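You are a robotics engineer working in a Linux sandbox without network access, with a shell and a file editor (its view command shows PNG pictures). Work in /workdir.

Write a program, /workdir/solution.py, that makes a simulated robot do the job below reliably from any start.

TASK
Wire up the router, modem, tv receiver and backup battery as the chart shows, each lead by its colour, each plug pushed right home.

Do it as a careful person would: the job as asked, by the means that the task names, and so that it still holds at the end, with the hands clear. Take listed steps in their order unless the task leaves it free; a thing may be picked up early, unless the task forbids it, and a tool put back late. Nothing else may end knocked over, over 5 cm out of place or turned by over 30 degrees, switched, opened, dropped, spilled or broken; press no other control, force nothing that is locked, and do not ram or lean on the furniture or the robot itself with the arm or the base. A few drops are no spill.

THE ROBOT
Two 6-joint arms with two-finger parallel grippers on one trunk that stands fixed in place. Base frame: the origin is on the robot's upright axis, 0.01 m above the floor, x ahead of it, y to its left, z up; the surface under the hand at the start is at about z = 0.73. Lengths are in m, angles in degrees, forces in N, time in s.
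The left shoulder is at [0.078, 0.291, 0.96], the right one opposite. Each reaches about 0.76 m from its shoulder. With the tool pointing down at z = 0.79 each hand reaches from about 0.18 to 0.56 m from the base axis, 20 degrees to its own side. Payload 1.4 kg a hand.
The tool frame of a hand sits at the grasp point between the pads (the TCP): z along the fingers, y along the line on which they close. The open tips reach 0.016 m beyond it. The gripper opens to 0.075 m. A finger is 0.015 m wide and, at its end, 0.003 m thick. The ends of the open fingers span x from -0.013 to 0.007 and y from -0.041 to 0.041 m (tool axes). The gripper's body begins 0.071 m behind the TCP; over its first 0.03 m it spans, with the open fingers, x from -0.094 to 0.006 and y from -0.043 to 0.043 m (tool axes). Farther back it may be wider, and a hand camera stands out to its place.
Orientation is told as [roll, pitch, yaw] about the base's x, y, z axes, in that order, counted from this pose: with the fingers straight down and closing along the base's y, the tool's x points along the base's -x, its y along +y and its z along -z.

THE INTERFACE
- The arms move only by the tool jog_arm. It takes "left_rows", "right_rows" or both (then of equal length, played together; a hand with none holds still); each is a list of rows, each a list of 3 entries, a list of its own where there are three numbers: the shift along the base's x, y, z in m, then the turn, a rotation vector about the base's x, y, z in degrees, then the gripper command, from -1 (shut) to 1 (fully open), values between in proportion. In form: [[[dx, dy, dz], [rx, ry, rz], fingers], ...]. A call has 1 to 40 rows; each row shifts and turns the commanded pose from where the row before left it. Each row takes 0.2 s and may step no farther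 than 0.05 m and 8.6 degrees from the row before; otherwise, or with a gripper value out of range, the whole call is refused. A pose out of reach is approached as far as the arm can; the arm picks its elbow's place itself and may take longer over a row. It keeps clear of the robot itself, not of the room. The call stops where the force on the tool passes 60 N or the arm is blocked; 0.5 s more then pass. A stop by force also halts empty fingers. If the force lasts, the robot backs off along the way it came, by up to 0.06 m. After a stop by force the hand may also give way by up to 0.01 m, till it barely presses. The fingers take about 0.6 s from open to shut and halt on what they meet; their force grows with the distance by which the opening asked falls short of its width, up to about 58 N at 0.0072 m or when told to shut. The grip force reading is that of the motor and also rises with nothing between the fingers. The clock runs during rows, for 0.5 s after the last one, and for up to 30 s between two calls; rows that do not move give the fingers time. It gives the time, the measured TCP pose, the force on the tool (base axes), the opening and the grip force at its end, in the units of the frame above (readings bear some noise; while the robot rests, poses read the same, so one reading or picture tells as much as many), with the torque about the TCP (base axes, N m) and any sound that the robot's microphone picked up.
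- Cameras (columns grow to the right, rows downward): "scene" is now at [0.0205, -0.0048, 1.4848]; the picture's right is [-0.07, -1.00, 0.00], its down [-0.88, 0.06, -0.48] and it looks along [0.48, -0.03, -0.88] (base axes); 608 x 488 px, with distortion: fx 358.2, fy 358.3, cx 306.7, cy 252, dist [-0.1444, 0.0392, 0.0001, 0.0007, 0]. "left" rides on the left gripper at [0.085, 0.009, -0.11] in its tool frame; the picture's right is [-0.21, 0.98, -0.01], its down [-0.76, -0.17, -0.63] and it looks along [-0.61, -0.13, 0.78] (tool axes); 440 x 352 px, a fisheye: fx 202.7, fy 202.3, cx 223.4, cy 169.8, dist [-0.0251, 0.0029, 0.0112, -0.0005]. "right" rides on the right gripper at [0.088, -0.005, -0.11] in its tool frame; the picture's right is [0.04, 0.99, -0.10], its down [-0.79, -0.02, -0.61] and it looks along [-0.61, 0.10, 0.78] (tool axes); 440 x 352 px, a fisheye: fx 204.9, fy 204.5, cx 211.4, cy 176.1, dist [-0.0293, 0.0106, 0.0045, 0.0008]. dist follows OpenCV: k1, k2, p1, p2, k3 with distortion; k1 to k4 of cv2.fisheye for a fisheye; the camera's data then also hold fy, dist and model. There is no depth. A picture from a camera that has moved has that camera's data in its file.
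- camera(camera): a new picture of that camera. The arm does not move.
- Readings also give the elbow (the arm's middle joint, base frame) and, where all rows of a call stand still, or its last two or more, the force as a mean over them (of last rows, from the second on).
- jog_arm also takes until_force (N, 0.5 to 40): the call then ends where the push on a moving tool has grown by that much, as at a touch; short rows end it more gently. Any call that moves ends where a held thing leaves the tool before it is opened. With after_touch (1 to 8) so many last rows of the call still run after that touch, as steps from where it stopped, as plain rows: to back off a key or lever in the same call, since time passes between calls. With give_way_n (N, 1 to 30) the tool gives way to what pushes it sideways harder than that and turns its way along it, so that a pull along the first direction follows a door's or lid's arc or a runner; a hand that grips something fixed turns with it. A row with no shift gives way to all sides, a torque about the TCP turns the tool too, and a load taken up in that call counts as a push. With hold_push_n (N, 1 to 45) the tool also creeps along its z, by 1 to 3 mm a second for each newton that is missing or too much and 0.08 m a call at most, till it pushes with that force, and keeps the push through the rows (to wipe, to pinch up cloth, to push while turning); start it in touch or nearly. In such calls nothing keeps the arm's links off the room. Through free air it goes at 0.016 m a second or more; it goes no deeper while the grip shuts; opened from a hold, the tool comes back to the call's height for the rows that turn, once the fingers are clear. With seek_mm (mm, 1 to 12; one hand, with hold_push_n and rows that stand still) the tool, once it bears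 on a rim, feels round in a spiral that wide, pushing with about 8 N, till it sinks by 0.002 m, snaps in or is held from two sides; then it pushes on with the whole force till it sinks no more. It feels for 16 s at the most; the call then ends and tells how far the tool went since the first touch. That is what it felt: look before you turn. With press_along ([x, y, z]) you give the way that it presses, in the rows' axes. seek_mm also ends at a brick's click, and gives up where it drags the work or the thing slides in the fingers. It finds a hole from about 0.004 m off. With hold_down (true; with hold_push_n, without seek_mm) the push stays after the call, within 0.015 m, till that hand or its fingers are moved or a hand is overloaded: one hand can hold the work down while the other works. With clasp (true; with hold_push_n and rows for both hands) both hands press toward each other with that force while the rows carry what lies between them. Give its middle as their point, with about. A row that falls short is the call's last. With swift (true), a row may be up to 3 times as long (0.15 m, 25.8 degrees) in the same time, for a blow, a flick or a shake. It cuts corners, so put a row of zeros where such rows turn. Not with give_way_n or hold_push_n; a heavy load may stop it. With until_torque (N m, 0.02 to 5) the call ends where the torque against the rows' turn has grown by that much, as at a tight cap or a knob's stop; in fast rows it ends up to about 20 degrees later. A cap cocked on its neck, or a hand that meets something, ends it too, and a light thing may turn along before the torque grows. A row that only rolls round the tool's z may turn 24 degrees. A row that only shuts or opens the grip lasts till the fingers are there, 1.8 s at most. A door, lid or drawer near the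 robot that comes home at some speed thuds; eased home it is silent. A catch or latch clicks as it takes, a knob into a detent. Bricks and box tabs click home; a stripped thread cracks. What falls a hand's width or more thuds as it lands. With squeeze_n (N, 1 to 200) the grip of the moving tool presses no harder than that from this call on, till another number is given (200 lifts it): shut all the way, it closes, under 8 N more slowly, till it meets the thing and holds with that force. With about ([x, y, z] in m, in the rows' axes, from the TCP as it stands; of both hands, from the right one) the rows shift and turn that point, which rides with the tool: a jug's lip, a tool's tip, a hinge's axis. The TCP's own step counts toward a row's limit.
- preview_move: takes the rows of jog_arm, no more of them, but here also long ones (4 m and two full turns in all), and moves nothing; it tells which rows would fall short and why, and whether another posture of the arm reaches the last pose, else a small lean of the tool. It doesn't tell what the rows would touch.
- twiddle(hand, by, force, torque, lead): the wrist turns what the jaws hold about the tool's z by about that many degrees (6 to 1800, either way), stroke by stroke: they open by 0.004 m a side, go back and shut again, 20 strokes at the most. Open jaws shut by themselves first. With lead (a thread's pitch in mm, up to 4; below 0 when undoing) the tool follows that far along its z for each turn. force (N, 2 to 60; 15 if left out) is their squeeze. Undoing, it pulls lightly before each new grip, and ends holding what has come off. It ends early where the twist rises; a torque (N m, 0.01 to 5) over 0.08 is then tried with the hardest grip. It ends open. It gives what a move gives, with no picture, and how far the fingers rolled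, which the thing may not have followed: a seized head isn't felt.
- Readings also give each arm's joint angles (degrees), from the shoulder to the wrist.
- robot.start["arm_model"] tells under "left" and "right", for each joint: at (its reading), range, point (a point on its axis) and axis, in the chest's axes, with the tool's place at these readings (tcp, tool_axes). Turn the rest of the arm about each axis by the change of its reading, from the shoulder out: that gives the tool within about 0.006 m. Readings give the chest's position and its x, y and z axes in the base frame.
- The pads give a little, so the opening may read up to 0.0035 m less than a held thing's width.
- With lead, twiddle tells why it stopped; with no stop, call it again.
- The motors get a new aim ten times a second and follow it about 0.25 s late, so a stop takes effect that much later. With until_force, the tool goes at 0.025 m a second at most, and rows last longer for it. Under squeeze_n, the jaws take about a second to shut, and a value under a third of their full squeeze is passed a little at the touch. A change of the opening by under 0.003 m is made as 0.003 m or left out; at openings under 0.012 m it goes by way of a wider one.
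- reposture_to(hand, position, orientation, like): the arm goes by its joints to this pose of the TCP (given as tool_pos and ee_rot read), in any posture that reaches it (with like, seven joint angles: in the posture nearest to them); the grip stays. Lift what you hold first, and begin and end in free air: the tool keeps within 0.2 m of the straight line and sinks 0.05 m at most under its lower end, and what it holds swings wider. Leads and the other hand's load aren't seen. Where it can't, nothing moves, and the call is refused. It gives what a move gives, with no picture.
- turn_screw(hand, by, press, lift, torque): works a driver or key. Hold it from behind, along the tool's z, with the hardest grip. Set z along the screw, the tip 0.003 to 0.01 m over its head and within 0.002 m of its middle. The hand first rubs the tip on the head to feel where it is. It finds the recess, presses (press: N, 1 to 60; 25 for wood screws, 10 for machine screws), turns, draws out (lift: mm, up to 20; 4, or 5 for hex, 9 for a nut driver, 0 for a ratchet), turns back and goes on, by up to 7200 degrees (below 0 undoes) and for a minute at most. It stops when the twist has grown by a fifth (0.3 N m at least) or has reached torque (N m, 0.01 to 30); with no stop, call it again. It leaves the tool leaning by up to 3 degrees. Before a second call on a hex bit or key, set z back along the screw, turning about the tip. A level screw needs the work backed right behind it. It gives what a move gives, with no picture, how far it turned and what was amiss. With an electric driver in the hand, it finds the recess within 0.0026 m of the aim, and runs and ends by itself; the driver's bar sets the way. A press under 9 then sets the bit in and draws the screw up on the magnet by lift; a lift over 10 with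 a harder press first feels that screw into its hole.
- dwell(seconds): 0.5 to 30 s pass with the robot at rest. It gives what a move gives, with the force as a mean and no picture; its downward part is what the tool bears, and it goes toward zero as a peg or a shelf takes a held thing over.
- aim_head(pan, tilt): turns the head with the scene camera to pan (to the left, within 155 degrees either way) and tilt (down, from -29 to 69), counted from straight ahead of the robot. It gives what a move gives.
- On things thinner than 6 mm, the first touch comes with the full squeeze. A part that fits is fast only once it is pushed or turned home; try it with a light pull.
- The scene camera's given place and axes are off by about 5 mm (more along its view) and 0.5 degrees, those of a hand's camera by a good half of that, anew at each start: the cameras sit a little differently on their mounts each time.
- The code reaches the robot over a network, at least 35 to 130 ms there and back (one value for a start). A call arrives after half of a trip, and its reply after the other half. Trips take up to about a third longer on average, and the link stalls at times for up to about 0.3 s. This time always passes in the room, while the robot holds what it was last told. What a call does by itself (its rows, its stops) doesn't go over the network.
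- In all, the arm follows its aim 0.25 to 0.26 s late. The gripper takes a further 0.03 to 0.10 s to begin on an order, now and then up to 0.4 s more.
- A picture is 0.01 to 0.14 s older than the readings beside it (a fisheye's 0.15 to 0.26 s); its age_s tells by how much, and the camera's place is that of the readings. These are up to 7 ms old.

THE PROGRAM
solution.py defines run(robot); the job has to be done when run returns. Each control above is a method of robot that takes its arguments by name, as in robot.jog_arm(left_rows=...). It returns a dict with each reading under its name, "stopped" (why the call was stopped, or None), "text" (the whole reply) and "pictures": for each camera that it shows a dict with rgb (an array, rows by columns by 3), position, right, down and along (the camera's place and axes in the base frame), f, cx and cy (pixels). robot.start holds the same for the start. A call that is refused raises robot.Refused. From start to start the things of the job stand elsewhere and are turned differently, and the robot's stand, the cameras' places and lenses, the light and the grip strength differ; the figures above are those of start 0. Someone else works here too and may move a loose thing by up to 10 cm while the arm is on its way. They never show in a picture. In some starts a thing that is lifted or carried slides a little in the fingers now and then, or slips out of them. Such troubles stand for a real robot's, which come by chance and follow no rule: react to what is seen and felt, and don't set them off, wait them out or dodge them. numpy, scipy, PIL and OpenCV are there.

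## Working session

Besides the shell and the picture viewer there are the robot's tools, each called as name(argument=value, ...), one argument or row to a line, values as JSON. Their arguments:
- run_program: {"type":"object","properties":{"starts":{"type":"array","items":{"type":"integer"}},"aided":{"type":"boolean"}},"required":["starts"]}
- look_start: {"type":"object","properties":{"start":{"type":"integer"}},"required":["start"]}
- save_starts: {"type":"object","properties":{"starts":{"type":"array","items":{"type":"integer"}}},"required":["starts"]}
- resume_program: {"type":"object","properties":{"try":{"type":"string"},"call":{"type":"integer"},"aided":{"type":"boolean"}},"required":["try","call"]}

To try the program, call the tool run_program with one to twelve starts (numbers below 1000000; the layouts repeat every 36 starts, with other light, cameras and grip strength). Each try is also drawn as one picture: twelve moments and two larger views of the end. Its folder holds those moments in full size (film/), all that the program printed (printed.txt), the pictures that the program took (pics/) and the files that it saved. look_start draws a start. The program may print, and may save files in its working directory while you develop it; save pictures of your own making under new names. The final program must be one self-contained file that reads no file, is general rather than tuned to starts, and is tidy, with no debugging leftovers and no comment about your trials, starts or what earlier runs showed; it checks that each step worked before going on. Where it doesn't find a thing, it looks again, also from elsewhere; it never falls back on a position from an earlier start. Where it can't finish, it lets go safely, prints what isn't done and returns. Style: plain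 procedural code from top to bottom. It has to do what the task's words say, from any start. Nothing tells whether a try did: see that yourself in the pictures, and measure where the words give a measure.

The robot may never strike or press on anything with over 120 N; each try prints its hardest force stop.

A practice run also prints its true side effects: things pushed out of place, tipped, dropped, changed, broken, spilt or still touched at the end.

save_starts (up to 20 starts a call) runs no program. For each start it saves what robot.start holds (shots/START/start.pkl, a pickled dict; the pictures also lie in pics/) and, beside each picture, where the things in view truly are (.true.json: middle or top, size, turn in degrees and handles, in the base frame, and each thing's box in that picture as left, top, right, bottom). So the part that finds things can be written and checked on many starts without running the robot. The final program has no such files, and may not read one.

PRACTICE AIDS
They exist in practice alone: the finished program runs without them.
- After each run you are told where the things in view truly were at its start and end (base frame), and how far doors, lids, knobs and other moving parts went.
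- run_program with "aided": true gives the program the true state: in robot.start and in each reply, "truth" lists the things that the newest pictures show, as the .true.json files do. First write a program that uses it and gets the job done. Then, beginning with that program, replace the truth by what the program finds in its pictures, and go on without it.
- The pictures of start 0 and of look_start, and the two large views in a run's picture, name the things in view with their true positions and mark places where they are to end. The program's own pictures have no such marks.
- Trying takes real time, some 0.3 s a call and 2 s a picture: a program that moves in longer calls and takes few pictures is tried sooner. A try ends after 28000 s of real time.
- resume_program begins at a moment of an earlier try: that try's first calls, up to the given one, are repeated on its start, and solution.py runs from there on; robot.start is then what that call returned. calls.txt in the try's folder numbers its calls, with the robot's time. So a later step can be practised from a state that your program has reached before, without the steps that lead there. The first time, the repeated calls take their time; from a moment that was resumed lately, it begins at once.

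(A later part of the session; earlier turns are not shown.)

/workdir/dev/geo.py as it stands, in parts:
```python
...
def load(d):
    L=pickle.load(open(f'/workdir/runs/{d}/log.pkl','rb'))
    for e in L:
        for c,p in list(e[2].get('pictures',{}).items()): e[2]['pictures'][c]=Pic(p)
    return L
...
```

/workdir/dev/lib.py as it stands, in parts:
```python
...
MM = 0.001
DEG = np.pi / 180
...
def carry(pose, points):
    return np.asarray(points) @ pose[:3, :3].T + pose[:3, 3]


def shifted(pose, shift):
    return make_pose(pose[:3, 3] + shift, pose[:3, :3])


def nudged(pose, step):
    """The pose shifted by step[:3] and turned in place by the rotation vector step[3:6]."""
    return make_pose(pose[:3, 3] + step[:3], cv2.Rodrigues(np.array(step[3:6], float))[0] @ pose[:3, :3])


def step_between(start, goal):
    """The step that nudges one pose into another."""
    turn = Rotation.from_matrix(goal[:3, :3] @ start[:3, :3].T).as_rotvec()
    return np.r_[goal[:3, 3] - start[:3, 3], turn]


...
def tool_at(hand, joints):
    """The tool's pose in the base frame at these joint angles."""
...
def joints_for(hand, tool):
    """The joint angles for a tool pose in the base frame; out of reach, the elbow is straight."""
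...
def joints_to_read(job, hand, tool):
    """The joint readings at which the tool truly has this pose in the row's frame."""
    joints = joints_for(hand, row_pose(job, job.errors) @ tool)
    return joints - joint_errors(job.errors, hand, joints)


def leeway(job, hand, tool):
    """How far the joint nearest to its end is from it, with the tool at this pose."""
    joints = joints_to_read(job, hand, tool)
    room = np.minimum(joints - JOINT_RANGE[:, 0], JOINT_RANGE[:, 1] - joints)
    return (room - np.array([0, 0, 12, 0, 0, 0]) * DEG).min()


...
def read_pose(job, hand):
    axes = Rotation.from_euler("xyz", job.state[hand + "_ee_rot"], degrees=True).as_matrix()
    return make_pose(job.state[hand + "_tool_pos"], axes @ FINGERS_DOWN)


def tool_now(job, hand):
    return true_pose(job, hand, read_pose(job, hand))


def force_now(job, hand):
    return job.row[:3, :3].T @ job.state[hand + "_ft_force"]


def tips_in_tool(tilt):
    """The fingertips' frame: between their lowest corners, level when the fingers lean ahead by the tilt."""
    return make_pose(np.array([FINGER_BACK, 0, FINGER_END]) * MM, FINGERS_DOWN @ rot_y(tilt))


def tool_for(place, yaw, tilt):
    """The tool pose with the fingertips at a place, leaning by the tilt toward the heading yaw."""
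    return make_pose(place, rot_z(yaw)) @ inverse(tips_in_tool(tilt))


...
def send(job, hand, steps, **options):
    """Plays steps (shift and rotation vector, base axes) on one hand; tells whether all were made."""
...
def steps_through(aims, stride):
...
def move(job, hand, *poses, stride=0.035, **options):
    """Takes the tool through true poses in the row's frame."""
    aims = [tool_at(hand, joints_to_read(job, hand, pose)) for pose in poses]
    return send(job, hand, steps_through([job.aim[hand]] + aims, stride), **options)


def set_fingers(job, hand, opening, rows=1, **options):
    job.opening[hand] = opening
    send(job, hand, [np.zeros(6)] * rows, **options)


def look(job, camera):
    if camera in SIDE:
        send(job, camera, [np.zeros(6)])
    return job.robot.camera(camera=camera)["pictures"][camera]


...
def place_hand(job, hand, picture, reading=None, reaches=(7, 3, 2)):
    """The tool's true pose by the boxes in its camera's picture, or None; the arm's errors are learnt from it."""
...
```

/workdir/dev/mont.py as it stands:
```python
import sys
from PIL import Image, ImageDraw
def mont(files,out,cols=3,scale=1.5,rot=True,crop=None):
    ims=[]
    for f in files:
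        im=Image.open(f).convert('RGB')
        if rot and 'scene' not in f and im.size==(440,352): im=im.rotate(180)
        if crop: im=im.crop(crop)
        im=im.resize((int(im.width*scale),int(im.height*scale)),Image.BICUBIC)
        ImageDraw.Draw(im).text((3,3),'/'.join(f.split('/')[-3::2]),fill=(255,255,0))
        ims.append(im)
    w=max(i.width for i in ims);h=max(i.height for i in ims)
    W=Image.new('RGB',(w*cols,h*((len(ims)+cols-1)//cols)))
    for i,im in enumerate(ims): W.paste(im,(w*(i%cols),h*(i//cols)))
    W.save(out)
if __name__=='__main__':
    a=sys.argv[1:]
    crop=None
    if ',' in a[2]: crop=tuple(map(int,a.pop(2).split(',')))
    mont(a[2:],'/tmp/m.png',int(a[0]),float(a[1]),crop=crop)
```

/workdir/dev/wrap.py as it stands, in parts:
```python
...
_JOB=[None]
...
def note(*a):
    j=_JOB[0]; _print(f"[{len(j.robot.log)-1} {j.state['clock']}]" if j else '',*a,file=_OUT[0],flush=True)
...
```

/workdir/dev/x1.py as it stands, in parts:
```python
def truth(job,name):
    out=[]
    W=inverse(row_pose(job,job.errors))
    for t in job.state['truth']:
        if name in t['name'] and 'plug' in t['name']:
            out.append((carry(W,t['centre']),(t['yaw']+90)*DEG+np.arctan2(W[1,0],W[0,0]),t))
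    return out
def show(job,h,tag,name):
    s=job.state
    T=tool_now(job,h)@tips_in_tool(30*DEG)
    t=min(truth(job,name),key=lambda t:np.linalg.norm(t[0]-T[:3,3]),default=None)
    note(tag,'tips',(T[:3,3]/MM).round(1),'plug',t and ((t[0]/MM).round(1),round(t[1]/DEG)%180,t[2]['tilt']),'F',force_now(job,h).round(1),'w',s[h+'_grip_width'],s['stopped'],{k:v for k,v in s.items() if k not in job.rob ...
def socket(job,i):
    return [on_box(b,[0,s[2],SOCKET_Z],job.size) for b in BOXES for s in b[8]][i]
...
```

View /tmp/m.png

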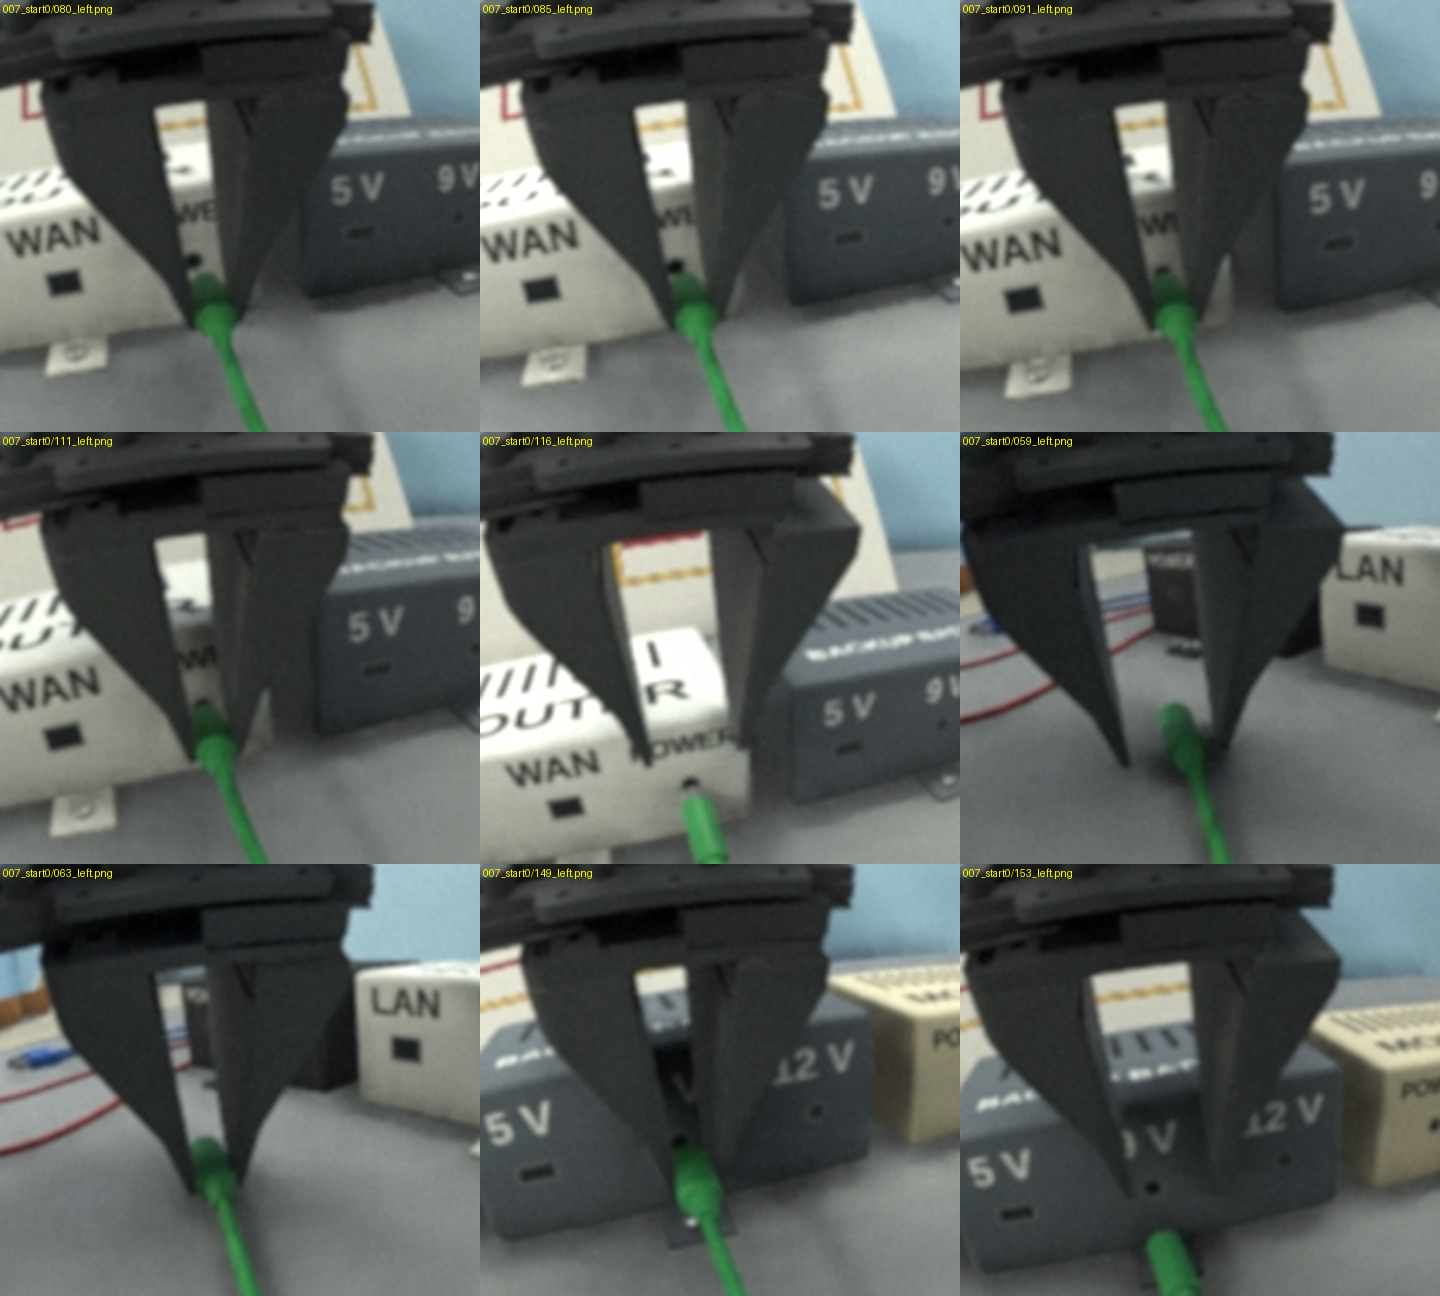

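```bash
cd /workdir/dev; sed -n '1,3p;64,72p' ../runs/007_start0/calls.txt | cut -c1-200
cat > build.py <<'E'
import sys,glob,pickle,base64
src=''.join(open(f).read() for f in sorted(glob.glob('/workdir/dev/src/*.py'))).rstrip()+'\n'
open('/workdir/dev/lib.py','w').write(src)
a=sys.argv[1:]
extra=''
for x in list(a):
    if ':' in x:
        a.remove(x);r,i=x.split(':');i=int(i)
        L=pickle.load(open(f'/workdir/runs/{r}/log.pkl','rb'))
        assert L[i][0]=='camera',[(k,L[k][0]) for k in range(i-3,i+4)]
        extra=f"\n_SNAP={base64.b64encode(pickle.dumps(L[i][3]))!r}\n"+'''
def resume(robot):
    import base64
    _JOB[0]=SimpleNamespace(**_pk.loads(base64.b64decode(_SNAP)));_JOB[0].robot=robot
    return _JOB[0]
'''
if a:
    if a[0]=='final': open('/workdir/solution.py','w').write(src)
    else: open('/workdir/solution.py','w').write(src+'\n\n'+''.join(open('/workdir/dev/'+f).read() for f in a if f!='dev')+open('/workdir/dev/wrap.py').read()+extra)
E
sed -n '1,/^def run/p' x1.py | head -n -1 > xh.py
cat >> xh.py <<'E'
STIFF=np.array([80,80,80,10,10,10.])
def jac(h,q):
    T=tool_at(h,q)
    return np.transpose([step_between(T,tool_at(h,q+1e-5*e))/1e-5 for e in np.eye(6)])
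def lag(job,h):
    return joints_for(h,job.aim[h])-joints_for(h,read_pose(job,h))
E
cat > x2.py <<'E'
def run(robot):
    job=resume(robot);h='left';TILT=30*DEG
    S=socket(job,4);ax=job.row[:3,0]
    send(job,h,[np.r_[0,0,0.003,0,0,0]]);show(job,h,'up','green')
    send(job,h,[np.r_[ax*0.003,0,0,0]]*5);show(job,h,'in','green')
    T=place_hand(job,h,look(job,h)); note(((T@tips_in_tool(TILT))[:3,3]-S)/MM)
    R0=read_pose(job,h)
    for F in (2,4,6,8,10,12,14,16,18,20,23,26,30):
        R=read_pose(job,h)
        q=joints_for(h,shifted(R0,ax*(ax@(R[:3,3]-R0[:3,3]))))
        arm=R0[:3,:3]@(tips_in_tool(TILT)[:3,3])+[0,0,0.004]
        dq=jac(h,q).T@np.r_[F*ax,np.cross(arm,F*ax)]/STIFF
        ok=send(job,h,steps_through([job.aim[h],tool_at(h,q+dq)],0.01)+[np.zeros(6)]*3)
        show(job,h,f'push {F}','green');note('   lag',lag(job,h)/DEG,'moved',step_between(R0,read_pose(job,h))/np.repeat([MM,DEG],3),job.state['left_mean force'],job.state['left_ft_torque'])
        if F in (10,20,30): T=place_hand(job,h,look(job,h)); note(((T@tips_in_tool(TILT))[:3,3]-S)/MM)
        if not ok: break
    note(job.state['text'])
    send(job,h,steps_through([tool_at(h,x) for x in np.linspace(joints_for(h,job.aim[h]),joints_for(h,read_pose(job,h)),5)],0.02));show(job,h,'relax','green')
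    set_fingers(job,h,0.026);show(job,h,'open','green')
    move(job,h,shifted(tool_now(job,h),[-.015,0,.04]));look(job,h);show(job,h,'away','green')
    move(job,h,tool_for(S+[-.03,0.03,.06],-50*DEG,0));look(job,h);show(job,h,'away','green')
E
python3 build.py xh.py x2.py 007_start0:67
```

```text
1 3.2 s jog_arm
2 6.6 s jog_arm
3 6.8 s camera
64 75.7 s camera
65 76.6 s jog_arm
66 77.4 s jog_arm
67 77.5 s camera
68 78.5 s jog_arm
69 79.4 s jog_arm
70 80.2 s jog_arm
71 81.0 s jog_arm
72 81.2 s camera
```

resume_program(
  try="007_start0",
  call=67,
  aided=true,
)

```text
start 0: the program ran to its end; ended at 111 s after 28 calls; force stops 0; side effects: none; picture: runs/008_start0/film.png
truly, at the start (base frame, m): blue lead middle [0.55, 0.386, 0.733]; blue network plug middle [0.45, 0.409, 0.736], turned 61.0 degrees; blue network plug middle [0.451, 0.438, 0.736], turned 70.0 degrees; red lead middle [0.471, 0.291, 0.732]; red round plug middle [0.323, 0.261, 0.736], turned 41.0 degrees; red flat plug middle [0.329, 0.346, 0.735], turned 81.0 degrees; green lead middle [0.313, 0.064, 0.733]; green round plug middle [0.321, 0.185, 0.736], turned -17.0 degrees; green round plug middle [0.402, 0.135, 0.736], turned -33.0 degrees; black lead middle [0.572, -0.394, 0.733]; black round plug middle [0.515, -0.462, 0.736], turned 103.0 degrees; black round plug middle [0.465, -0.444, 0.736], turned 119.0 degrees; yellow lead middle [0.501, -0.453, 0.735]; yellow network plug middle [0.349, -0.493, 0.736], turned 90.0 degrees; yellow network plug middle [0.345, -0.401, 0.736], turned 46.0 degrees
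truly, at the end (base frame, m): blue lead middle [0.55, 0.386, 0.733]; blue network plug middle [0.45, 0.409, 0.736], turned 61.0 degrees; blue network plug middle [0.451, 0.438, 0.736], turned 70.0 degrees; red lead middle [0.471, 0.291, 0.732]; red round plug middle [0.323, 0.261, 0.736], turned 41.0 degrees; green lead middle [0.326, 0.035, 0.739]; green round plug middle [0.323, 0.175, 0.736], turned -15.0 degrees; green round plug middle [0.468, 0.013, 0.759], turned -93.0 degrees; black lead middle [0.572, -0.394, 0.733]; black round plug middle [0.515, -0.462, 0.736], turned 103.0 degrees; black round plug middle [0.465, -0.444, 0.736], turned 119.0 degrees; yellow lead middle [0.501, -0.453, 0.735]; yellow network plug middle [0.349, -0.493, 0.736], turned 90.0 degrees; yellow network plug middle [0.345, -0.401, 0.736], turned 46.0 degrees; wiring chart middle [0.799, -0.046, 0.856], turned -95.0 degrees
```

```bash
cd /workdir/dev; cat ../runs/008_start0/out.txt | cut -c1-330; python3 mont.py 3 2.4 120,90,320,290 $(ls ../runs/008_start0/pics/*left.png | tail -6)
```

```text
[1 78.4] up tips [-44.8  32.9  24. ] plug (array([-41.3,  41.1,  22.9]), 0, 88) F [-2.   1.3 -1.6] w 0.0111 None {}
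[2 80.2] in tips [-30.1  34.8  27.8] plug (array([-27.4,  41.9,  26.9]), 0, 89) F [-4.7  3.6  0.7] w 0.0111 None {}
[4 81.0] [-30.73     0.5315  -0.659 ]
[5 82.9] push 2 tips [-29.5  34.7  28.4] plug (array([-27.6,  42.1,  27. ]), 1, 89) F [-1.  -0.1  0.1] w 0.0111 None {}
[5 82.9]    lag [ 0.3859 -0.1817 -0.4249 -2.2     0.977  -0.0729] moved [ 0.7    -0.1     0.6    -0.018  -0.1992  0.1   ] [-1.1, -0.48, -0.54] [0.02, 0.05, 0.03]
[6 84.5] push 4 tips [-28.7  35.2  28.4] plug (array([-27.6,  42.1,  27. ]), 1, 89) F [-3.8  1.   0. ] w 0.0111 None {}
[6 84.5]    lag [ 0.7678 -0.2799 -1.1687 -4.1665  1.9523 -0.1414] moved [ 1.5     0.3     0.6    -0.0356 -0.3984  0.2   ] [-4.86, 1.6, -0.7] [0.0, 0.16, 0.02]
[7 86.2] push 6 tips [-27.9  35.6  28.8] plug (array([-27.6,  42.1,  27. ]), 0, 88) F [-6.3  0.8 -0.6] w 0.0111 None {}
[7 86.2]    lag [ 1.1364 -0.3442 -1.8452 -6.2958  3.0198 -0.1236] moved [ 2.2     0.7     1.     -0.0444 -0.498   0.2   ] [-6.9, 0.94, -0.91] [0.11, 0.16, 0.04]
[8 87.8] push 8 tips [-26.6  35.7  28.2] plug (array([-26.6,  42.2,  27. ]), 0, 88) F [-9.8  2.  -0.5] w 0.0111 None {}
[8 87.8]    lag [ 1.5194 -0.7219 -2.1885 -8.5045  3.9933 -0.1351] moved [ 3.5     0.7     0.4     0.0345 -0.6055  0.2471] [-9.16, 2.11, -1.03] [0.05, 0.28, 0.06]
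[9 89.4] push 10 tips [-25.5  36.1  28. ] plug (array([-26.6,  42.2,  26. ]), 0, 88) F [-13.7   4.3  -0.7] w 0.0111 None {}
[9 89.4]    lag [  1.9111  -0.8637  -2.8749 -10.5921   5.0007  -0.2356] moved [ 4.6     1.      0.2     0.0262 -0.705   0.3472] [-15.31, 5.71, -1.62] [0.04, 0.29, 0.0]
[11 90.3] [-29.5056   0.7055  -1.6958]
[12 92.1] push 12 tips [-17.9  35.6  26.8] plug (array([-18.9,  42.2,  25.3]), 1, 89) F [-12.2   1.8  -4. ] w 0.0111 None {'heard': 'snap'}
[12 92.1]    lag [  1.8397  -1.3615  -3.5251 -10.934    6.1667  -0.2392] moved [12.4     0.4    -0.9    -0.9389 -1.8306  0.767 ] [-11.39, 2.76, -4.26] [0.02, 0.39, -0.07]
[13 94.0] push 14 tips [-16.6  36.1  27. ] plug (array([-18.9,  42.2,  25.3]), 0, 89) F [-17.9   2.5  -0.6] w 0.0111 None {}
[13 94.0]    lag [  2.6889  -1.1968  -4.319  -14.4542   6.9785  -0.1781] moved [13.9     0.7    -0.5    -0.0968 -1.0957  0.3   ] [-16.86, 3.06, -0.74] [0.01, 0.03, 0.09]
[14 95.6] push 16 tips [-15.8  36.3  27.4] plug (array([-18.9,  42.2,  25.3]), 0, 88) F [-20.3   4.8  -0.4] w 0.0111 None {}
[14 95.6]    lag [  3.1414  -1.3839  -4.6962 -17.0808   7.9368  -0.2214] moved [14.7     0.8    -0.1     0.0865 -1.0117  0.2948] [-20.48, 4.89, -0.79] [-0.02, -0.01, 0.02]
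[15 97.2] push 18 tips [-15.2  36.6  27.6] plug (array([-18.9,  42.2,  25.3]), 0, 88) F [-24.4   4.8  -0.4] w 0.0111 None {}
[15 97.2]    lag [  3.5594  -1.7918  -4.6676 -20.0475   8.838   -0.3651] moved [15.4     1.      0.1     0.3678 -0.836   0.4363] [-24.7, 6.59, -0.51] [0.02, 0.01, 0.04]
[16 98.9] push 20 tips [-14.8  36.8  27.9] plug (array([-18.9,  42.2,  25.3]), 0, 88) F [-21.1  -0.1  -1.5] w 0.0111 None {}
[16 98.9]    lag [  3.9557  -1.8459  -5.3995 -22.1458   9.8967  -0.278 ] moved [15.8     1.2     0.4     0.3579 -0.9359  0.3367] [-20.44, 1.12, -1.74] [0.11, 0.2, 0.06]
[18 99.7] [-21.4914   0.3756  -2.6303]
[19 101.8] push 23 tips [-14.4  37.1  27.5] plug (array([-19.2,  43. ,  25.6]), 0, 88) F [-26.8   3.3  -0.6] w 0.0111 None {}
[19 101.8]    lag [  4.486   -2.2476  -5.9238 -25.6876  11.3589  -0.3524] moved [17.      1.6     0.6     0.4373 -1.043   0.4845] [-28.34, 5.95, -0.71] [0.05, 0.19, 0.05]
[20 103.5] push 26 tips [-23.8  34.9  25.9] plug (array([-20.2,  43.9,  25.6]), 0, 87) F [-5.   3.8 -1.9] w 0.0111 stopped in row 6 (left hand): the arm was blocked; the commanded pose is now the measured one {'stops so far': 1, 'stopped in row 6 (left hand)': 'the arm was blocked; the commanded pose is now the measured one'}
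[20 103.5]    lag [0. 0. 0. 0. 0. 0.] moved [ 8.2     0.1    -0.8    -0.1366  1.4187 -0.3367] [-25.69, 1.33, -2.05] [0.08, 0.16, 0.03]
[20 103.5] clock: 103.5
left_tool_pos: [0.4625, 0.0147, 0.7726]
left_ee_rot: [1.5, -26.4, -5.4]
left_ft_force: [-4.8, 4.0, -1.9]
left_mean force: [-25.69, 1.33, -2.05]
left_ft_torque: [0.08, 0.16, 0.03]
left_grip_width: 0.0111
left_finger_force: 58.4
left_joint angles: [37.9, 48.8, 0.0, 84.4, 24.8, 105.2, 29.9]
left_elbow: [0.2332, 0.166, 1.1338]
right_tool_pos: [0.102, -0.5478, 0.9964]
right_ee_rot: [-0.5, 0.7, -80.1]
right_ft_force: [0.3, 0.2, 0.2]
right_mean force: [0.51, -0.94, -1.31]
right_ft_torque: [-0.05, 0.01, 0.03]
right_grip_width: 0.0601
right_finger_force: 0.1
right_joint angles: [-80.2, 5.8, 0.0, 94.9, 80.0, 90.5, 0.0]
right_elbow: [0.068, -0.3459, 1.2229]
left joints allow a turn about the tool's z of: [150.0, -90.0]
chest position: [0.0001, 0.0001, 0.9598]
chest axes: [[1.0, 0.0001, -0.0001], [-0.0001, 1.0, 0.0], [0.0001, 0.0, 1.0]]
head pan, tilt: [-4.1, 61.5]
stops so far: 1
stopped in row 6 (left hand): the arm was blocked; the commanded pose is now the measured one
[21 105.0] relax tips [-23.8  34.5  25.9] plug (array([-20.2,  43.9,  25.6]), 0, 87) F [-0.   0.3 -1.5] w 0.0111 None {'stops so far': 1}
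[22 106.0] open tips [-20.6  36.8  26.5] plug (array([-20.2,  42.9,  25.6]), 0, 89) F [-2.6  1.   0.5] w 0.026 None {'stops so far': 1}
[25 107.9] away tips [-22.7  38.2  63.7] plug (array([-20.2,  42.9,  25.6]), 0, 89) F [ 4.7 -3.3 -0.2] w 0.026 None {'stops so far': 1}
[28 111.2] away tips [-21.5  66.8  94.4] plug (array([-20.2,  42.9,  25.6]), 0, 89) F [ 0.7 -0.7  1.2] w 0.026 None {'stops so far': 1}
```

View /tmp/m.png

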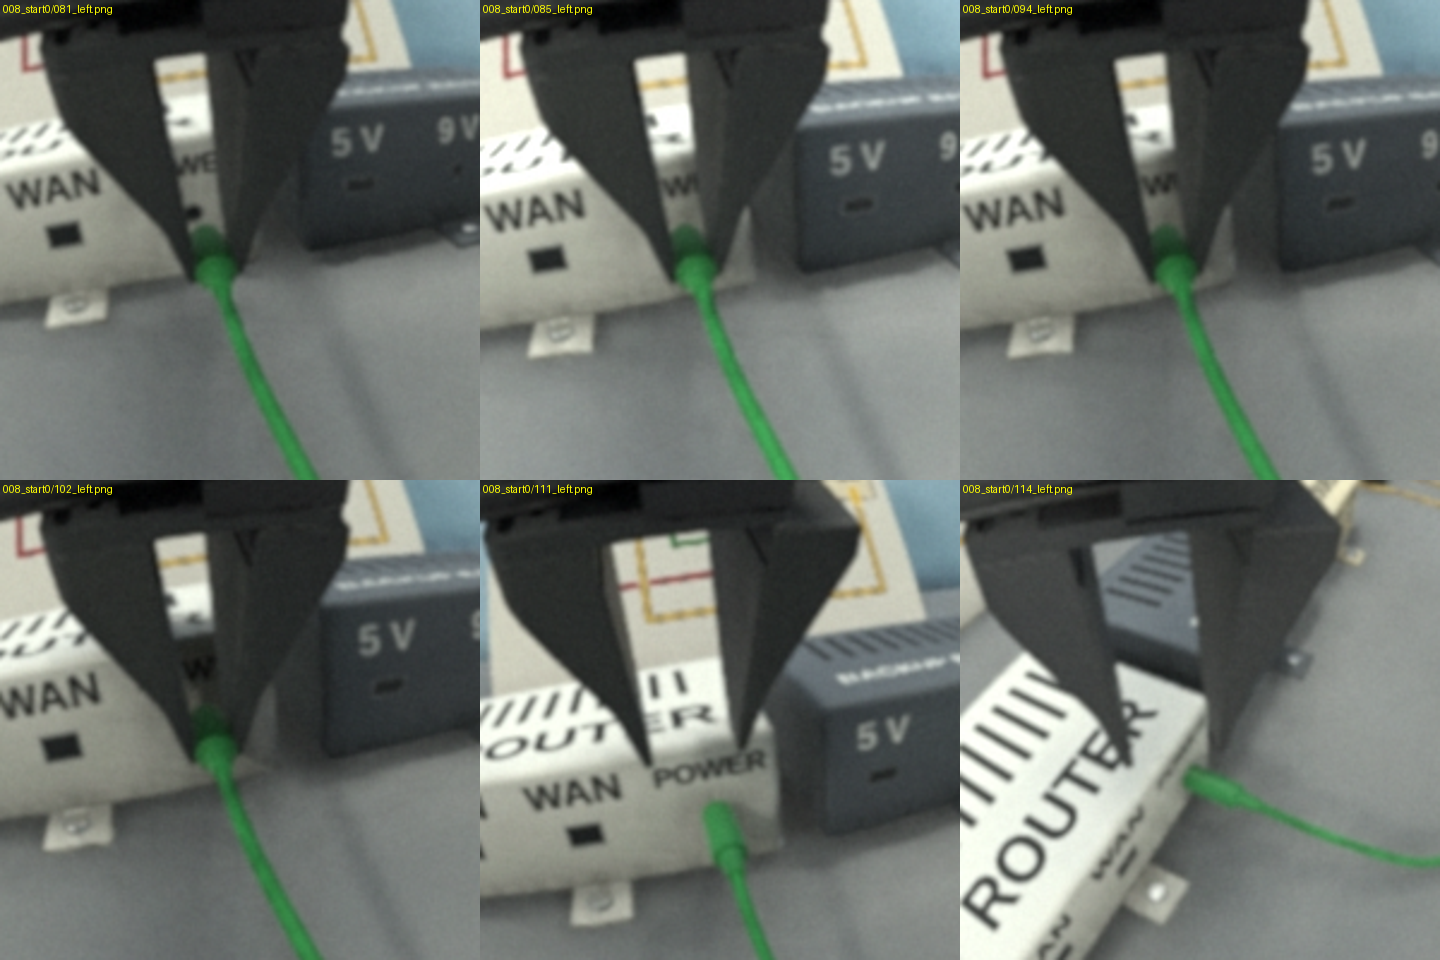

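```bash
cd /workdir/dev; python3 - <<'E'
s=open('xh.py').read()
s=s.replace("out.append((carry(W,t['centre']),","out.append((carry(W,t['centre'])+BIAS,")
s=s.replace("def truth(job,name):","BIAS=np.array([7.2,-8.5,3])*MM\ndef truth(job,name):")
s=s.replace("'F',force_now(job,h).round(1),","'F',felt(job,h).round(1),")
s+='''
FRICTION=np.array([0.35,0.6,0.65,0.6,0.65,0.35])*DEG
def jnow(job,h): return joints_for(h,read_pose(job,h))
def felt(job,h):
    return job.row[:3,:3].T@np.linalg.lstsq((jac(h,jnow(job,h))[:3]/STIFF).T,lag(job,h),rcond=None)[0]
def aim_joints(job,h,*qs,stride=0.01,rest=0):
    return send(job,h,steps_through([job.aim[h]]+[tool_at(h,q) for q in qs],stride)+[np.zeros(6)]*rest)
def load_for(job,h,q,F,point):
    F=job.row[:3,:3]@F
    return jac(h,q).T@np.r_[F,np.cross(tool_at(h,q)[:3,:3]@point,F)]/STIFF
def settle(job,h,goal,tol=0.3*MM,tries=6,verbose=False):
    qg=joints_to_read(job,h,goal);G=tool_at(h,qg)
    edges=np.array([-FRICTION,FRICTION]);errs=[]
    for n in range(tries+1):
        q=jnow(job,h);e=step_between(read_pose(job,h),G)
        errs.append(round(np.linalg.norm(e[:3])/MM,1))
        if verbose: note('   settle',e/np.repeat([MM,DEG],3),(qg-q)/DEG,lag(job,h)/DEG)
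        if n==tries or np.linalg.norm(e[:3])<tol and np.linalg.norm(e[3:])<0.6*DEG: break
        e[3:]*=np.clip(np.linalg.norm(e[3:])/(0.3*DEG)-1,0,1)
        dq=joints_for(h,nudged(read_pose(job,h),e))-q
        way=(dq>0).astype(int);go=abs(dq)>np.array([0.015,0.015,0.015,.04,.05,.1])*DEG
        cmd=np.where(go,q+dq+edges[way,range(6)],q+0.7*lag(job,h))
        aim_joints(job,h,cmd,stride=0.004,rest=1)
        edges[way[go],np.flatnonzero(go)]=np.clip(lag(job,h),-2.5*FRICTION,2.5*FRICTION)[go]
    note('  settled',*errs)
def grab(job,h,p,yaw,tilt,name):
    d=np.array([np.cos(yaw),np.sin(yaw),0]);g=p*[1,1,0]
    job.opening[h]=0.03
    T=tool_now(job,h)
    goal=tool_for(g+[0,0,.06],yaw,tilt)
    note('leeway',leeway(job,h,goal)/DEG)
    aim_joints(job,h,*np.linspace(jnow(job,h),joints_to_read(job,h,goal),5)[1:],stride=0.04)
    move(job,h,tool_for(g+[0,0,.02],yaw,tilt))
    settle(job,h,tool_for(g+[0,0,.008],yaw,tilt),1*MM);look(job,h);show(job,h,'above',name)
    for F in (3,5,7):
        q=joints_to_read(job,h,tool_for(g+[0,0,(tool_now(job,h)@tips_in_tool(tilt))[2,3]],yaw,tilt))
        aim_joints(job,h,q+load_for(job,h,q,[0,0,-F],tips_in_tool(tilt)[:3,3]),stride=0.004);show(job,h,'down',name)
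    q=jnow(job,h);aim_joints(job,h,q+load_for(job,h,q,[0,0,-2],tips_in_tool(tilt)[:3,3]))
    set_fingers(job,h,0,2);show(job,h,'shut',name);look(job,h)
    T=tool_now(job,h)
    move(job,h,shifted(T,[0,0,.04]));look(job,h);show(job,h,'up',name)
    return (T@tips_in_tool(tilt))[2,3]
def push_home(job,h,name,point,forces=(3,5,7,9,11,13,15,17,19,21,23)):
    R0=read_pose(job,h);ax=job.row[:3,0]
    for F in forces:
        R=read_pose(job,h)
        q=joints_for(h,shifted(R0,ax*(ax@(R[:3,3]-R0[:3,3]))))
        ok=aim_joints(job,h,q+load_for(job,h,q,[F,0,0],point),rest=1)
        show(job,h,f'push {F}',name)
        if not ok or 'heard' in job.state: break
    return 'heard' in job.state
def relax(job,h):
    aim_joints(job,h,*np.linspace(joints_for(h,job.aim[h]),jnow(job,h),5)[1:],stride=0.03)
    aim_joints(job,h,jnow(job,h))
'''
open('xh.py','w').write(s)
E
cat > x3.py <<'E'
def run(robot):
    job=resume(robot);h='right';TILT=30*DEG;name='yellow'
    look(job,'scene');send(job,h,[np.zeros(6)])
    p,yaw,t=max(truth(job,name),key=lambda t:t[0][1]);note(p,yaw/DEG)
    d=np.array([np.cos(yaw),np.sin(yaw),0])
    z=grab(job,h,p+0.002*d,yaw-np.pi,15*DEG,name)
    g=np.array([-0.12,-0.30,z]);y2=-120*DEG
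    move(job,h,tool_for(g+[0,0,.04],y2,15*DEG),tool_for(g+[0,0,.01],y2,15*DEG));settle(job,h,tool_for(g+[0,0,.001],y2,15*DEG),1*MM,verbose=True);look(job,h);show(job,h,'laid',name)
    set_fingers(job,h,0.028);show(job,h,'open',name)
    move(job,h,tool_for(g+[0,0,.06],y2,15*DEG));look(job,h);send(job,h,[np.zeros(6)]);show(job,h,'free',name)
    p,yaw,t=min(truth(job,name),key=lambda t:np.linalg.norm(t[0]-g));note(p,yaw/DEG)
    d=np.array([np.cos(yaw),np.sin(yaw),0])
    if d[1]<0: d=-d;yaw-=np.pi
    z=grab(job,h,p-0.008*d,yaw,TILT,name)
    S=socket(job,9)
    G=tool_for(S+[-0.040,0,-0.005],0,TILT)
    move(job,h,shifted(G,[-.04,0,0.02]),shifted(G,[-.01,0,0]))
    for it in range(3):
        T=place_hand(job,h,look(job,h));show(job,h,'pre',name)
        e=step_between(T,G);note('err',e/np.repeat([MM,DEG],3))
        if it<2: settle(job,h,nudged(tool_now(job,h),e),verbose=True)
    push_home(job,h,name,carry(tips_in_tool(TILT),[0.033,0,0.005]),(1,2,3,5,7,9,11,13,15,17,19,21,23))
    T=place_hand(job,h,look(job,h)); note(((T@tips_in_tool(TILT))[:3,3]-S)/MM)
    relax(job,h)
    T=place_hand(job,h,look(job,h)); note(((T@tips_in_tool(TILT))[:3,3]-S)/MM);show(job,h,'relaxed',name)
E
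python3 build.py xh.py x3.py 007_start0:42
```

```text
(no output)
```

resume_program(
  try="007_start0",
  call=42,
  aided=true,
)

```text
start 0: the program ran to its end; ended at 157 s after 93 calls; force stops 0; side effects: none; picture: runs/009_start0/film.png
truly, at the start (base frame, m): blue lead middle [0.55, 0.386, 0.733]; blue network plug middle [0.45, 0.409, 0.736], turned 61.0 degrees; blue network plug middle [0.451, 0.438, 0.736], turned 70.0 degrees; red lead middle [0.471, 0.291, 0.732]; red round plug middle [0.323, 0.261, 0.736], turned 41.0 degrees; red flat plug middle [0.329, 0.346, 0.735], turned 81.0 degrees; green lead middle [0.313, 0.064, 0.733]; green round plug middle [0.321, 0.185, 0.736], turned -17.0 degrees; green round plug middle [0.402, 0.135, 0.736], turned -33.0 degrees; black lead middle [0.572, -0.394, 0.733]; black round plug middle [0.515, -0.462, 0.736], turned 103.0 degrees; black round plug middle [0.465, -0.444, 0.736], turned 119.0 degrees; yellow lead middle [0.501, -0.453, 0.735]; yellow network plug middle [0.349, -0.493, 0.736], turned 90.0 degrees; yellow network plug middle [0.345, -0.401, 0.736], turned 46.0 degrees
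truly, at the end (base frame, m): blue lead middle [0.55, 0.386, 0.733]; blue network plug middle [0.45, 0.409, 0.736], turned 61.0 degrees; blue network plug middle [0.451, 0.438, 0.736], turned 70.0 degrees; red lead middle [0.471, 0.291, 0.732]; red round plug middle [0.323, 0.261, 0.736], turned 41.0 degrees; red flat plug middle [0.329, 0.346, 0.735], turned 81.0 degrees; green lead middle [0.313, 0.064, 0.733]; green round plug middle [0.321, 0.185, 0.736], turned -17.0 degrees; green round plug middle [0.402, 0.135, 0.736], turned -33.0 degrees; black lead middle [0.572, -0.394, 0.733]; black round plug middle [0.515, -0.463, 0.736], turned 104.0 degrees; black round plug middle [0.465, -0.444, 0.736], turned 119.0 degrees; yellow lead middle [0.503, -0.452, 0.735]; yellow network plug middle [0.349, -0.493, 0.736], turned 90.0 degrees; yellow network plug middle [0.346, -0.401, 0.736], turned 50.0 degrees; wiring chart middle [0.799, -0.046, 0.856], turned -95.0 degrees
```

```bash
cd /workdir/dev; cat ../runs/009_start0/out.txt | cut -c1-250 | sed 's/array//'; python3 mont.py 4 1.8 120,90,320,290 $(ls ../runs/009_start0/pics/*right.png | tail -12)
```

```text
[2 55.2] [-0.1115 -0.3888  0.0045] 139.05189473700278
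[2 55.2] leeway 37.3041253152767
[10 67.1]   settled 16.6 2.9 2.6 2.2 2.1 1.8 2.0
[12 68.0] above tips [-113.3 -386.1    9.5] plug (([-111.5, -388.8,    4.5]), 139, 90) F [ 2.  -1.3 -8.3] w 0.03 None {}
[13 69.3] down tips [-113.6 -386.5   10. ] plug (([-111.5, -388.8,    4.5]), 139, 90) F [ 0.4 -0.3 -3.9] w 0.03 None {}
[14 70.4] down tips [-114.1 -386.4   10.1] plug (([-111.5, -388.8,    4.5]), 139, 90) F [ 0.3 -0.3 -5.5] w 0.03 None {}
[15 71.4] down tips [-114.4 -386.6    9.8] plug (([-111.5, -388.8,    4.5]), 139, 90) F [ 0.1 -0.2 -7.1] w 0.0298 None {}
[17 73.7] shut tips [-115.1 -388.4   10.4] plug (([-108.7, -385.6,    4.5]), 140, 90) F [ 0.3  0.4 -2.7] w 0.0 None {}
[22 76.7] up tips [-120.3 -387.2   43.5] plug (([-110.5, -388.7,    4.5]), 143, 90) F [-0.8  0.3  5.5] w 0.0 None {}
[23 79.5]    settle [  1.3691   5.9228 -39.8787   0.2495   0.1578  -4.4824] [ 1.109   7.2653  1.6139 -7.4007  0.8342 -5.6853] [0. 0. 0. 0. 0. 0.]
[24 80.7]    settle [  0.1691   6.6228 -34.4787   0.03     0.1874  -4.057 ] [ 1.355   6.203   1.5219 -6.2806  0.5961 -5.5235] [0. 0. 0. 0. 0. 0.]
[25 82.0]    settle [ -0.5309   6.4228 -28.1787  -0.3017   0.4103  -3.7564] [ 1.5117  5.2151  1.0463 -4.6619  0.2276 -5.4111] [0. 0. 0. 0. 0. 0.]
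[26 83.0]    settle [ -0.2309   6.5228 -24.5787  -0.2724   0.2743  -3.6319] [ 1.508   4.5752  0.8796 -4.0177  0.2605 -5.276 ] [0. 0. 0. 0. 0. 0.]
[27 84.0]    settle [ -0.1309   6.8228 -21.5787  -0.5749   0.3622  -3.4072] [ 1.7514  4.1316  0.6043 -3.2377 -0.0477 -5.3257] [0. 0. 0. 0. 0. 0.]
[28 85.1]    settle [ -0.0309   6.8228 -17.6787  -0.6291   0.2818  -3.3828] [ 1.7792  3.4323  0.4298 -2.4486 -0.0912 -5.334 ] [0. 0. 0. 0. 0. 0.]
[29 86.1]    settle [  0.4691   8.4228 -14.9787  -0.6544   0.0675  -2.9337] [ 2.0985  2.8692  0.4283 -2.1312 -0.1029 -5.2027] [0. 0. 0. 0. 0. 0.]
[29 86.1]   settled 40.3 35.1 28.9 25.4 22.6 18.9 17.2
[31 87.0] laid tips [-120.4 -308.2   26.4] plug (([-110.5, -388.7,    4.5]), 143, 90) F [0. 0. 0.] w 0.0 None {}
[32 88.3] open tips [-121.3 -307.9   25.8] plug (([-110.5, -388.7,    4.5]), 143, 90) F [ 0.  -0.   0.5] w 0.0279 None {}
[36 91.0] free tips [-127.4 -308.2   27.6] plug (([-110.5, -388.7,    4.5]), 143, 90) F [0. 0. 0.] w 0.0279 None {}
[36 91.0] [-0.1105 -0.3887  0.0045] 143.05189473700278
[36 91.0] leeway -44.35128510012633
[44 104.8]   settled 62.5 62.3 61.9 61.6 58.7 57.7 57.4
[46 105.7] above tips [-121.6 -394.3   63. ] plug (([-110.5, -388.7,    4.5]), 143, 90) F [0. 0. 0.] w 0.0311 None {}
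[47 106.6] down tips [-120.8 -392.5   62.4] plug (([-110.5, -388.7,    4.5]), 143, 90) F [0. 0. 0.] w 0.0311 None {'right hand out of reach, approached as far as the arm can': 'row 1 (row 1: joint 6 at its end (1 is at the shoulder); short by 0.
[48 107.5] down tips [-120.4 -391.    62.6] plug (([-110.5, -388.7,    4.5]), 143, 90) F [0. 0. 0.] w 0.0311 None {'right hand out of reach, approached as far as the arm can': 'row 1 (row 1: joint 6 at its end (1 is at the shoulder); short by 0.
[49 108.3] down tips [-120.1 -390.9   61.9] plug (([-110.5, -388.7,    4.5]), 143, 90) F [0. 0. 0.] w 0.0311 None {'right hand out of reach, approached as far as the arm can': 'row 1 (row 1: joint 6 at its end (1 is at the shoulder); short by 0.
[51 110.4] shut tips [-117.2 -390.3   57.1] plug (([-110.5, -388.7,    4.5]), 143, 90) F [0.1 0.2 0.3] w 0.0 None {}
[56 113.4] up tips [-119.  -389.9   88.3] plug (([-110.5, -388.7,    4.5]), 143, 90) F [1.1 0.4 4.6] w 0.0 None {}
[59 118.4] pre tips [ -53.4 -254.7   20.1] plug (([-108.6, -388. ,    4.4]), 143, 90) F [-2.  -0.8  3.2] w 0.0 None {}
[59 118.4] err [12.9244 -7.9067  2.9747 -0.8576  0.5649 -1.1051]
[59 118.4]    settle [12.8101 -8.4933  2.8334 -0.8327  0.5879 -1.114 ] [-1.124   1.4778 -3.9111  3.0597 -0.6751  0.4083] [-0.6831 -0.0963 -1.3423  1.5034 -0.4213 -0.0853]
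[60 120.1]    settle [-0.7899 -0.9933  3.3334  0.046   0.7028 -0.4072] [-0.1545 -0.5483 -0.6812  1.942  -0.0504 -0.2639] [-0.5045  0.0517 -1.3312  2.542  -0.7004  0.0861]
[61 121.5]    settle [-2.0899 -0.5933  1.5334  0.2848  0.4773  0.0448] [-0.2489 -0.4699 -0.0132  0.936   0.4198  0.0948] [-0.7534 -1.0699 -1.3445  2.436  -0.2806 -0.2552]
[62 123.1]    settle [ 4.9101  0.6067  4.5334 -0.0862 -0.5903  0.193 ] [ 0.0908 -0.3263 -0.8078  0.5422 -0.055   0.1495] [-0.6389 -1.4172 -0.0872  1.9279  0.5416 -0.124 ]
[63 125.0]    settle [-2.0899 -4.6933 -0.3666 -0.0799  0.3133 -0.5577] [-0.6943 -0.1854  0.2823  0.2132  0.0183  0.1477] [-0.3443 -1.6026 -1.0622  1.7132 -0.2623  0.2338]
[64 126.6]    settle [-0.1899 -0.3933  0.3334  0.0828  0.1965 -0.0567] [-0.1082 -0.0339 -0.1678  0.3928  0.1079 -0.0032] [-0.7471 -1.5339 -0.255   1.8928 -0.094   0.2306]
[65 127.7]    settle [-0.1899 -0.2933  0.3334  0.0828  0.1965 -0.0567] [-0.0905 -0.0329 -0.1697  0.3946  0.099  -0.0185] [-0.797  -1.5955 -0.2145  1.5527 -0.0747  0.1461]
[65 127.7]   settled 15.6 3.6 2.7 6.7 5.2 0.5 0.5
[67 128.5] pre tips [ -40.2 -262.    22.8] plug (([-107.5, -387.6,    4.2]), 143, 90) F [-4.3 -0.6  8.7] w 0.0 None {}
[67 128.5] err [-0.2159 -0.9939  0.7064  0.0936  0.0096 -0.1013]
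[67 128.5]    settle [-0.2352 -0.998   0.7277  0.0927  0.0063 -0.1002] [-0.2077 -0.1844  0.0447  0.1378  0.1344  0.0461] [-0.797  -1.5955 -0.2145  1.5527 -0.0747  0.1461]
[68 130.1]    settle [ 3.5648 -1.398   3.2277 -0.0987 -0.1754 -0.7012] [-0.1307 -0.1504 -0.8507  0.8537 -0.3815 -0.4386] [-0.4473 -0.7508 -0.1967  1.4438  0.222   0.0161]
[69 131.5]    settle [ 1.1648 -0.698   1.9277 -0.0034 -0.0844 -0.1508] [-0.1105 -0.2279 -0.2771  0.4226 -0.0276 -0.0306] [-0.5579 -0.9787 -0.9271  1.8665 -0.6776 -0.3806]
[70 132.6]    settle [ 0.1648 -0.998   1.4277  0.0068  0.0151 -0.3508] [-0.1324 -0.2511 -0.1083  0.3841 -0.1035 -0.1927] [-0.7162 -1.2036 -1.1229  2.0216  0.2148 -0.028 ]
[71 133.6]    settle [-2.8352 -0.498  -0.2723 -0.0275  0.5213 -0.2017] [-0.0306 -0.2109  0.173   0.5677 -0.0839 -0.1494] [-0.7854 -1.4211 -0.9287  2.0261  0.2916  0.0237]
[72 134.9]    settle [0.4648 2.802  1.2277 0.1995 0.1957 0.3507] [ 0.3345 -0.0874 -0.4077  0.6843  0.1895 -0.0925] [-0.4545 -1.5317 -0.5272  2.0586 -0.4729 -0.4462]
[73 136.3]    settle [-0.9352 -2.898   0.0277  0.0576  0.5125 -0.2508] [-0.5134 -0.0107 -0.2667  0.7752  0.2112  0.1806] [-0.0831 -1.5382 -1.0994  2.1234 -0.3094 -0.4342]
[73 136.3]   settled 1.3 5.0 2.4 1.7 2.9 3.1 3.0
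[75 137.1] pre tips [ -39.3 -260.1   23.3] plug (([-107.5, -387.8,    4.1]), 143, 90) F [-5.2 -0.6 10.1] w 0.0 None {}
[75 137.1] err [-0.9655 -0.8576  0.2378  0.0021  0.4325 -0.0256]
[76 138.4] push 1 tips [ -27.  -258.2   27.6] plug (([-107.5, -387.8,    4.1]), 143, 90) F [-2.3 -0.3  2.5] w 0.0 None {}
[77 139.8] push 2 tips [ -14.8 -257.4   28.4] plug (([-107.5, -387.8,    4.1]), 143, 90) F [-1.8 -0.3  2.4] w 0.0 None {}
[78 141.2] push 3 tips [ -15.2 -258.    28.6] plug (([-107.5, -387.8,    4.1]), 143, 90) F [ 3.7  0.1 -3.3] w 0.0 None {}
[79 142.5] push 5 tips [ -14.7 -258.2   29. ] plug (([-107.5, -387.8,    4.1]), 143, 90) F [ 6.1  0.1 -3.7] w 0.0 None {}
[80 143.7] push 7 tips [ -14.  -258.9   29.5] plug (([-107.5, -387.8,    4.1]), 143, 90) F [ 8.3  0.2 -4. ] w 0.0 None {}
[81 144.9] push 9 tips [ -13.5 -259.2   29.5] plug (([-107.5, -387.8,    4.1]), 143, 90) F [10.4  0.2 -4. ] w 0.0 None {}
[82 146.2] push 11 tips [ -13.1 -259.1   30.1] plug (([-107.5, -387.8,    4.1]), 143, 90) F [12.9  0.3 -4.5] w 0.0 None {}
[83 147.4] push 13 tips [ -12.2 -259.3   30.2] plug (([-107.5, -387.8,    4.1]), 143, 90) F [14.8  0.2 -4.3] w 0.0 None {}
[84 148.7] push 15 tips [ -11.3 -259.3   30.5] plug (([-107.5, -387.8,    4.1]), 143, 90) F [16.9  0.3 -4.5] w 0.0 None {}
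[85 149.9] push 17 tips [ -11.1 -259.4   30.9] plug (([-107.5, -387.8,    4.1]), 143, 90) F [19.2  0.4 -4.9] w 0.0 None {}
[86 151.1] push 19 tips [ -10.4 -259.2   31.2] plug (([-107.5, -387.8,    4.1]), 143, 90) F [21.3  0.3 -4.9] w 0.0 None {}
[87 152.8] push 21 tips [ -26.8 -259.7   26.6] plug (([-107.5, -387.8,    4.1]), 143, 90) F [0. 0. 0.] w 0.0 stopped in row 3 (right hand): the arm was blocked (hand on something outside); the commanded pose is now the measured one {'stops so fa
[89 153.6] [-16.2718   3.7342   2.7246]
[93 156.9] [-15.9856   3.8199   2.5943]
[93 156.9] relaxed tips [ -15.4 -258.3   30.4] plug (([-106.6, -387.5,    4.3]), 143, 90) F [-0.1 -0.   0.1] w 0.0 None {'stops so far': 1}
```

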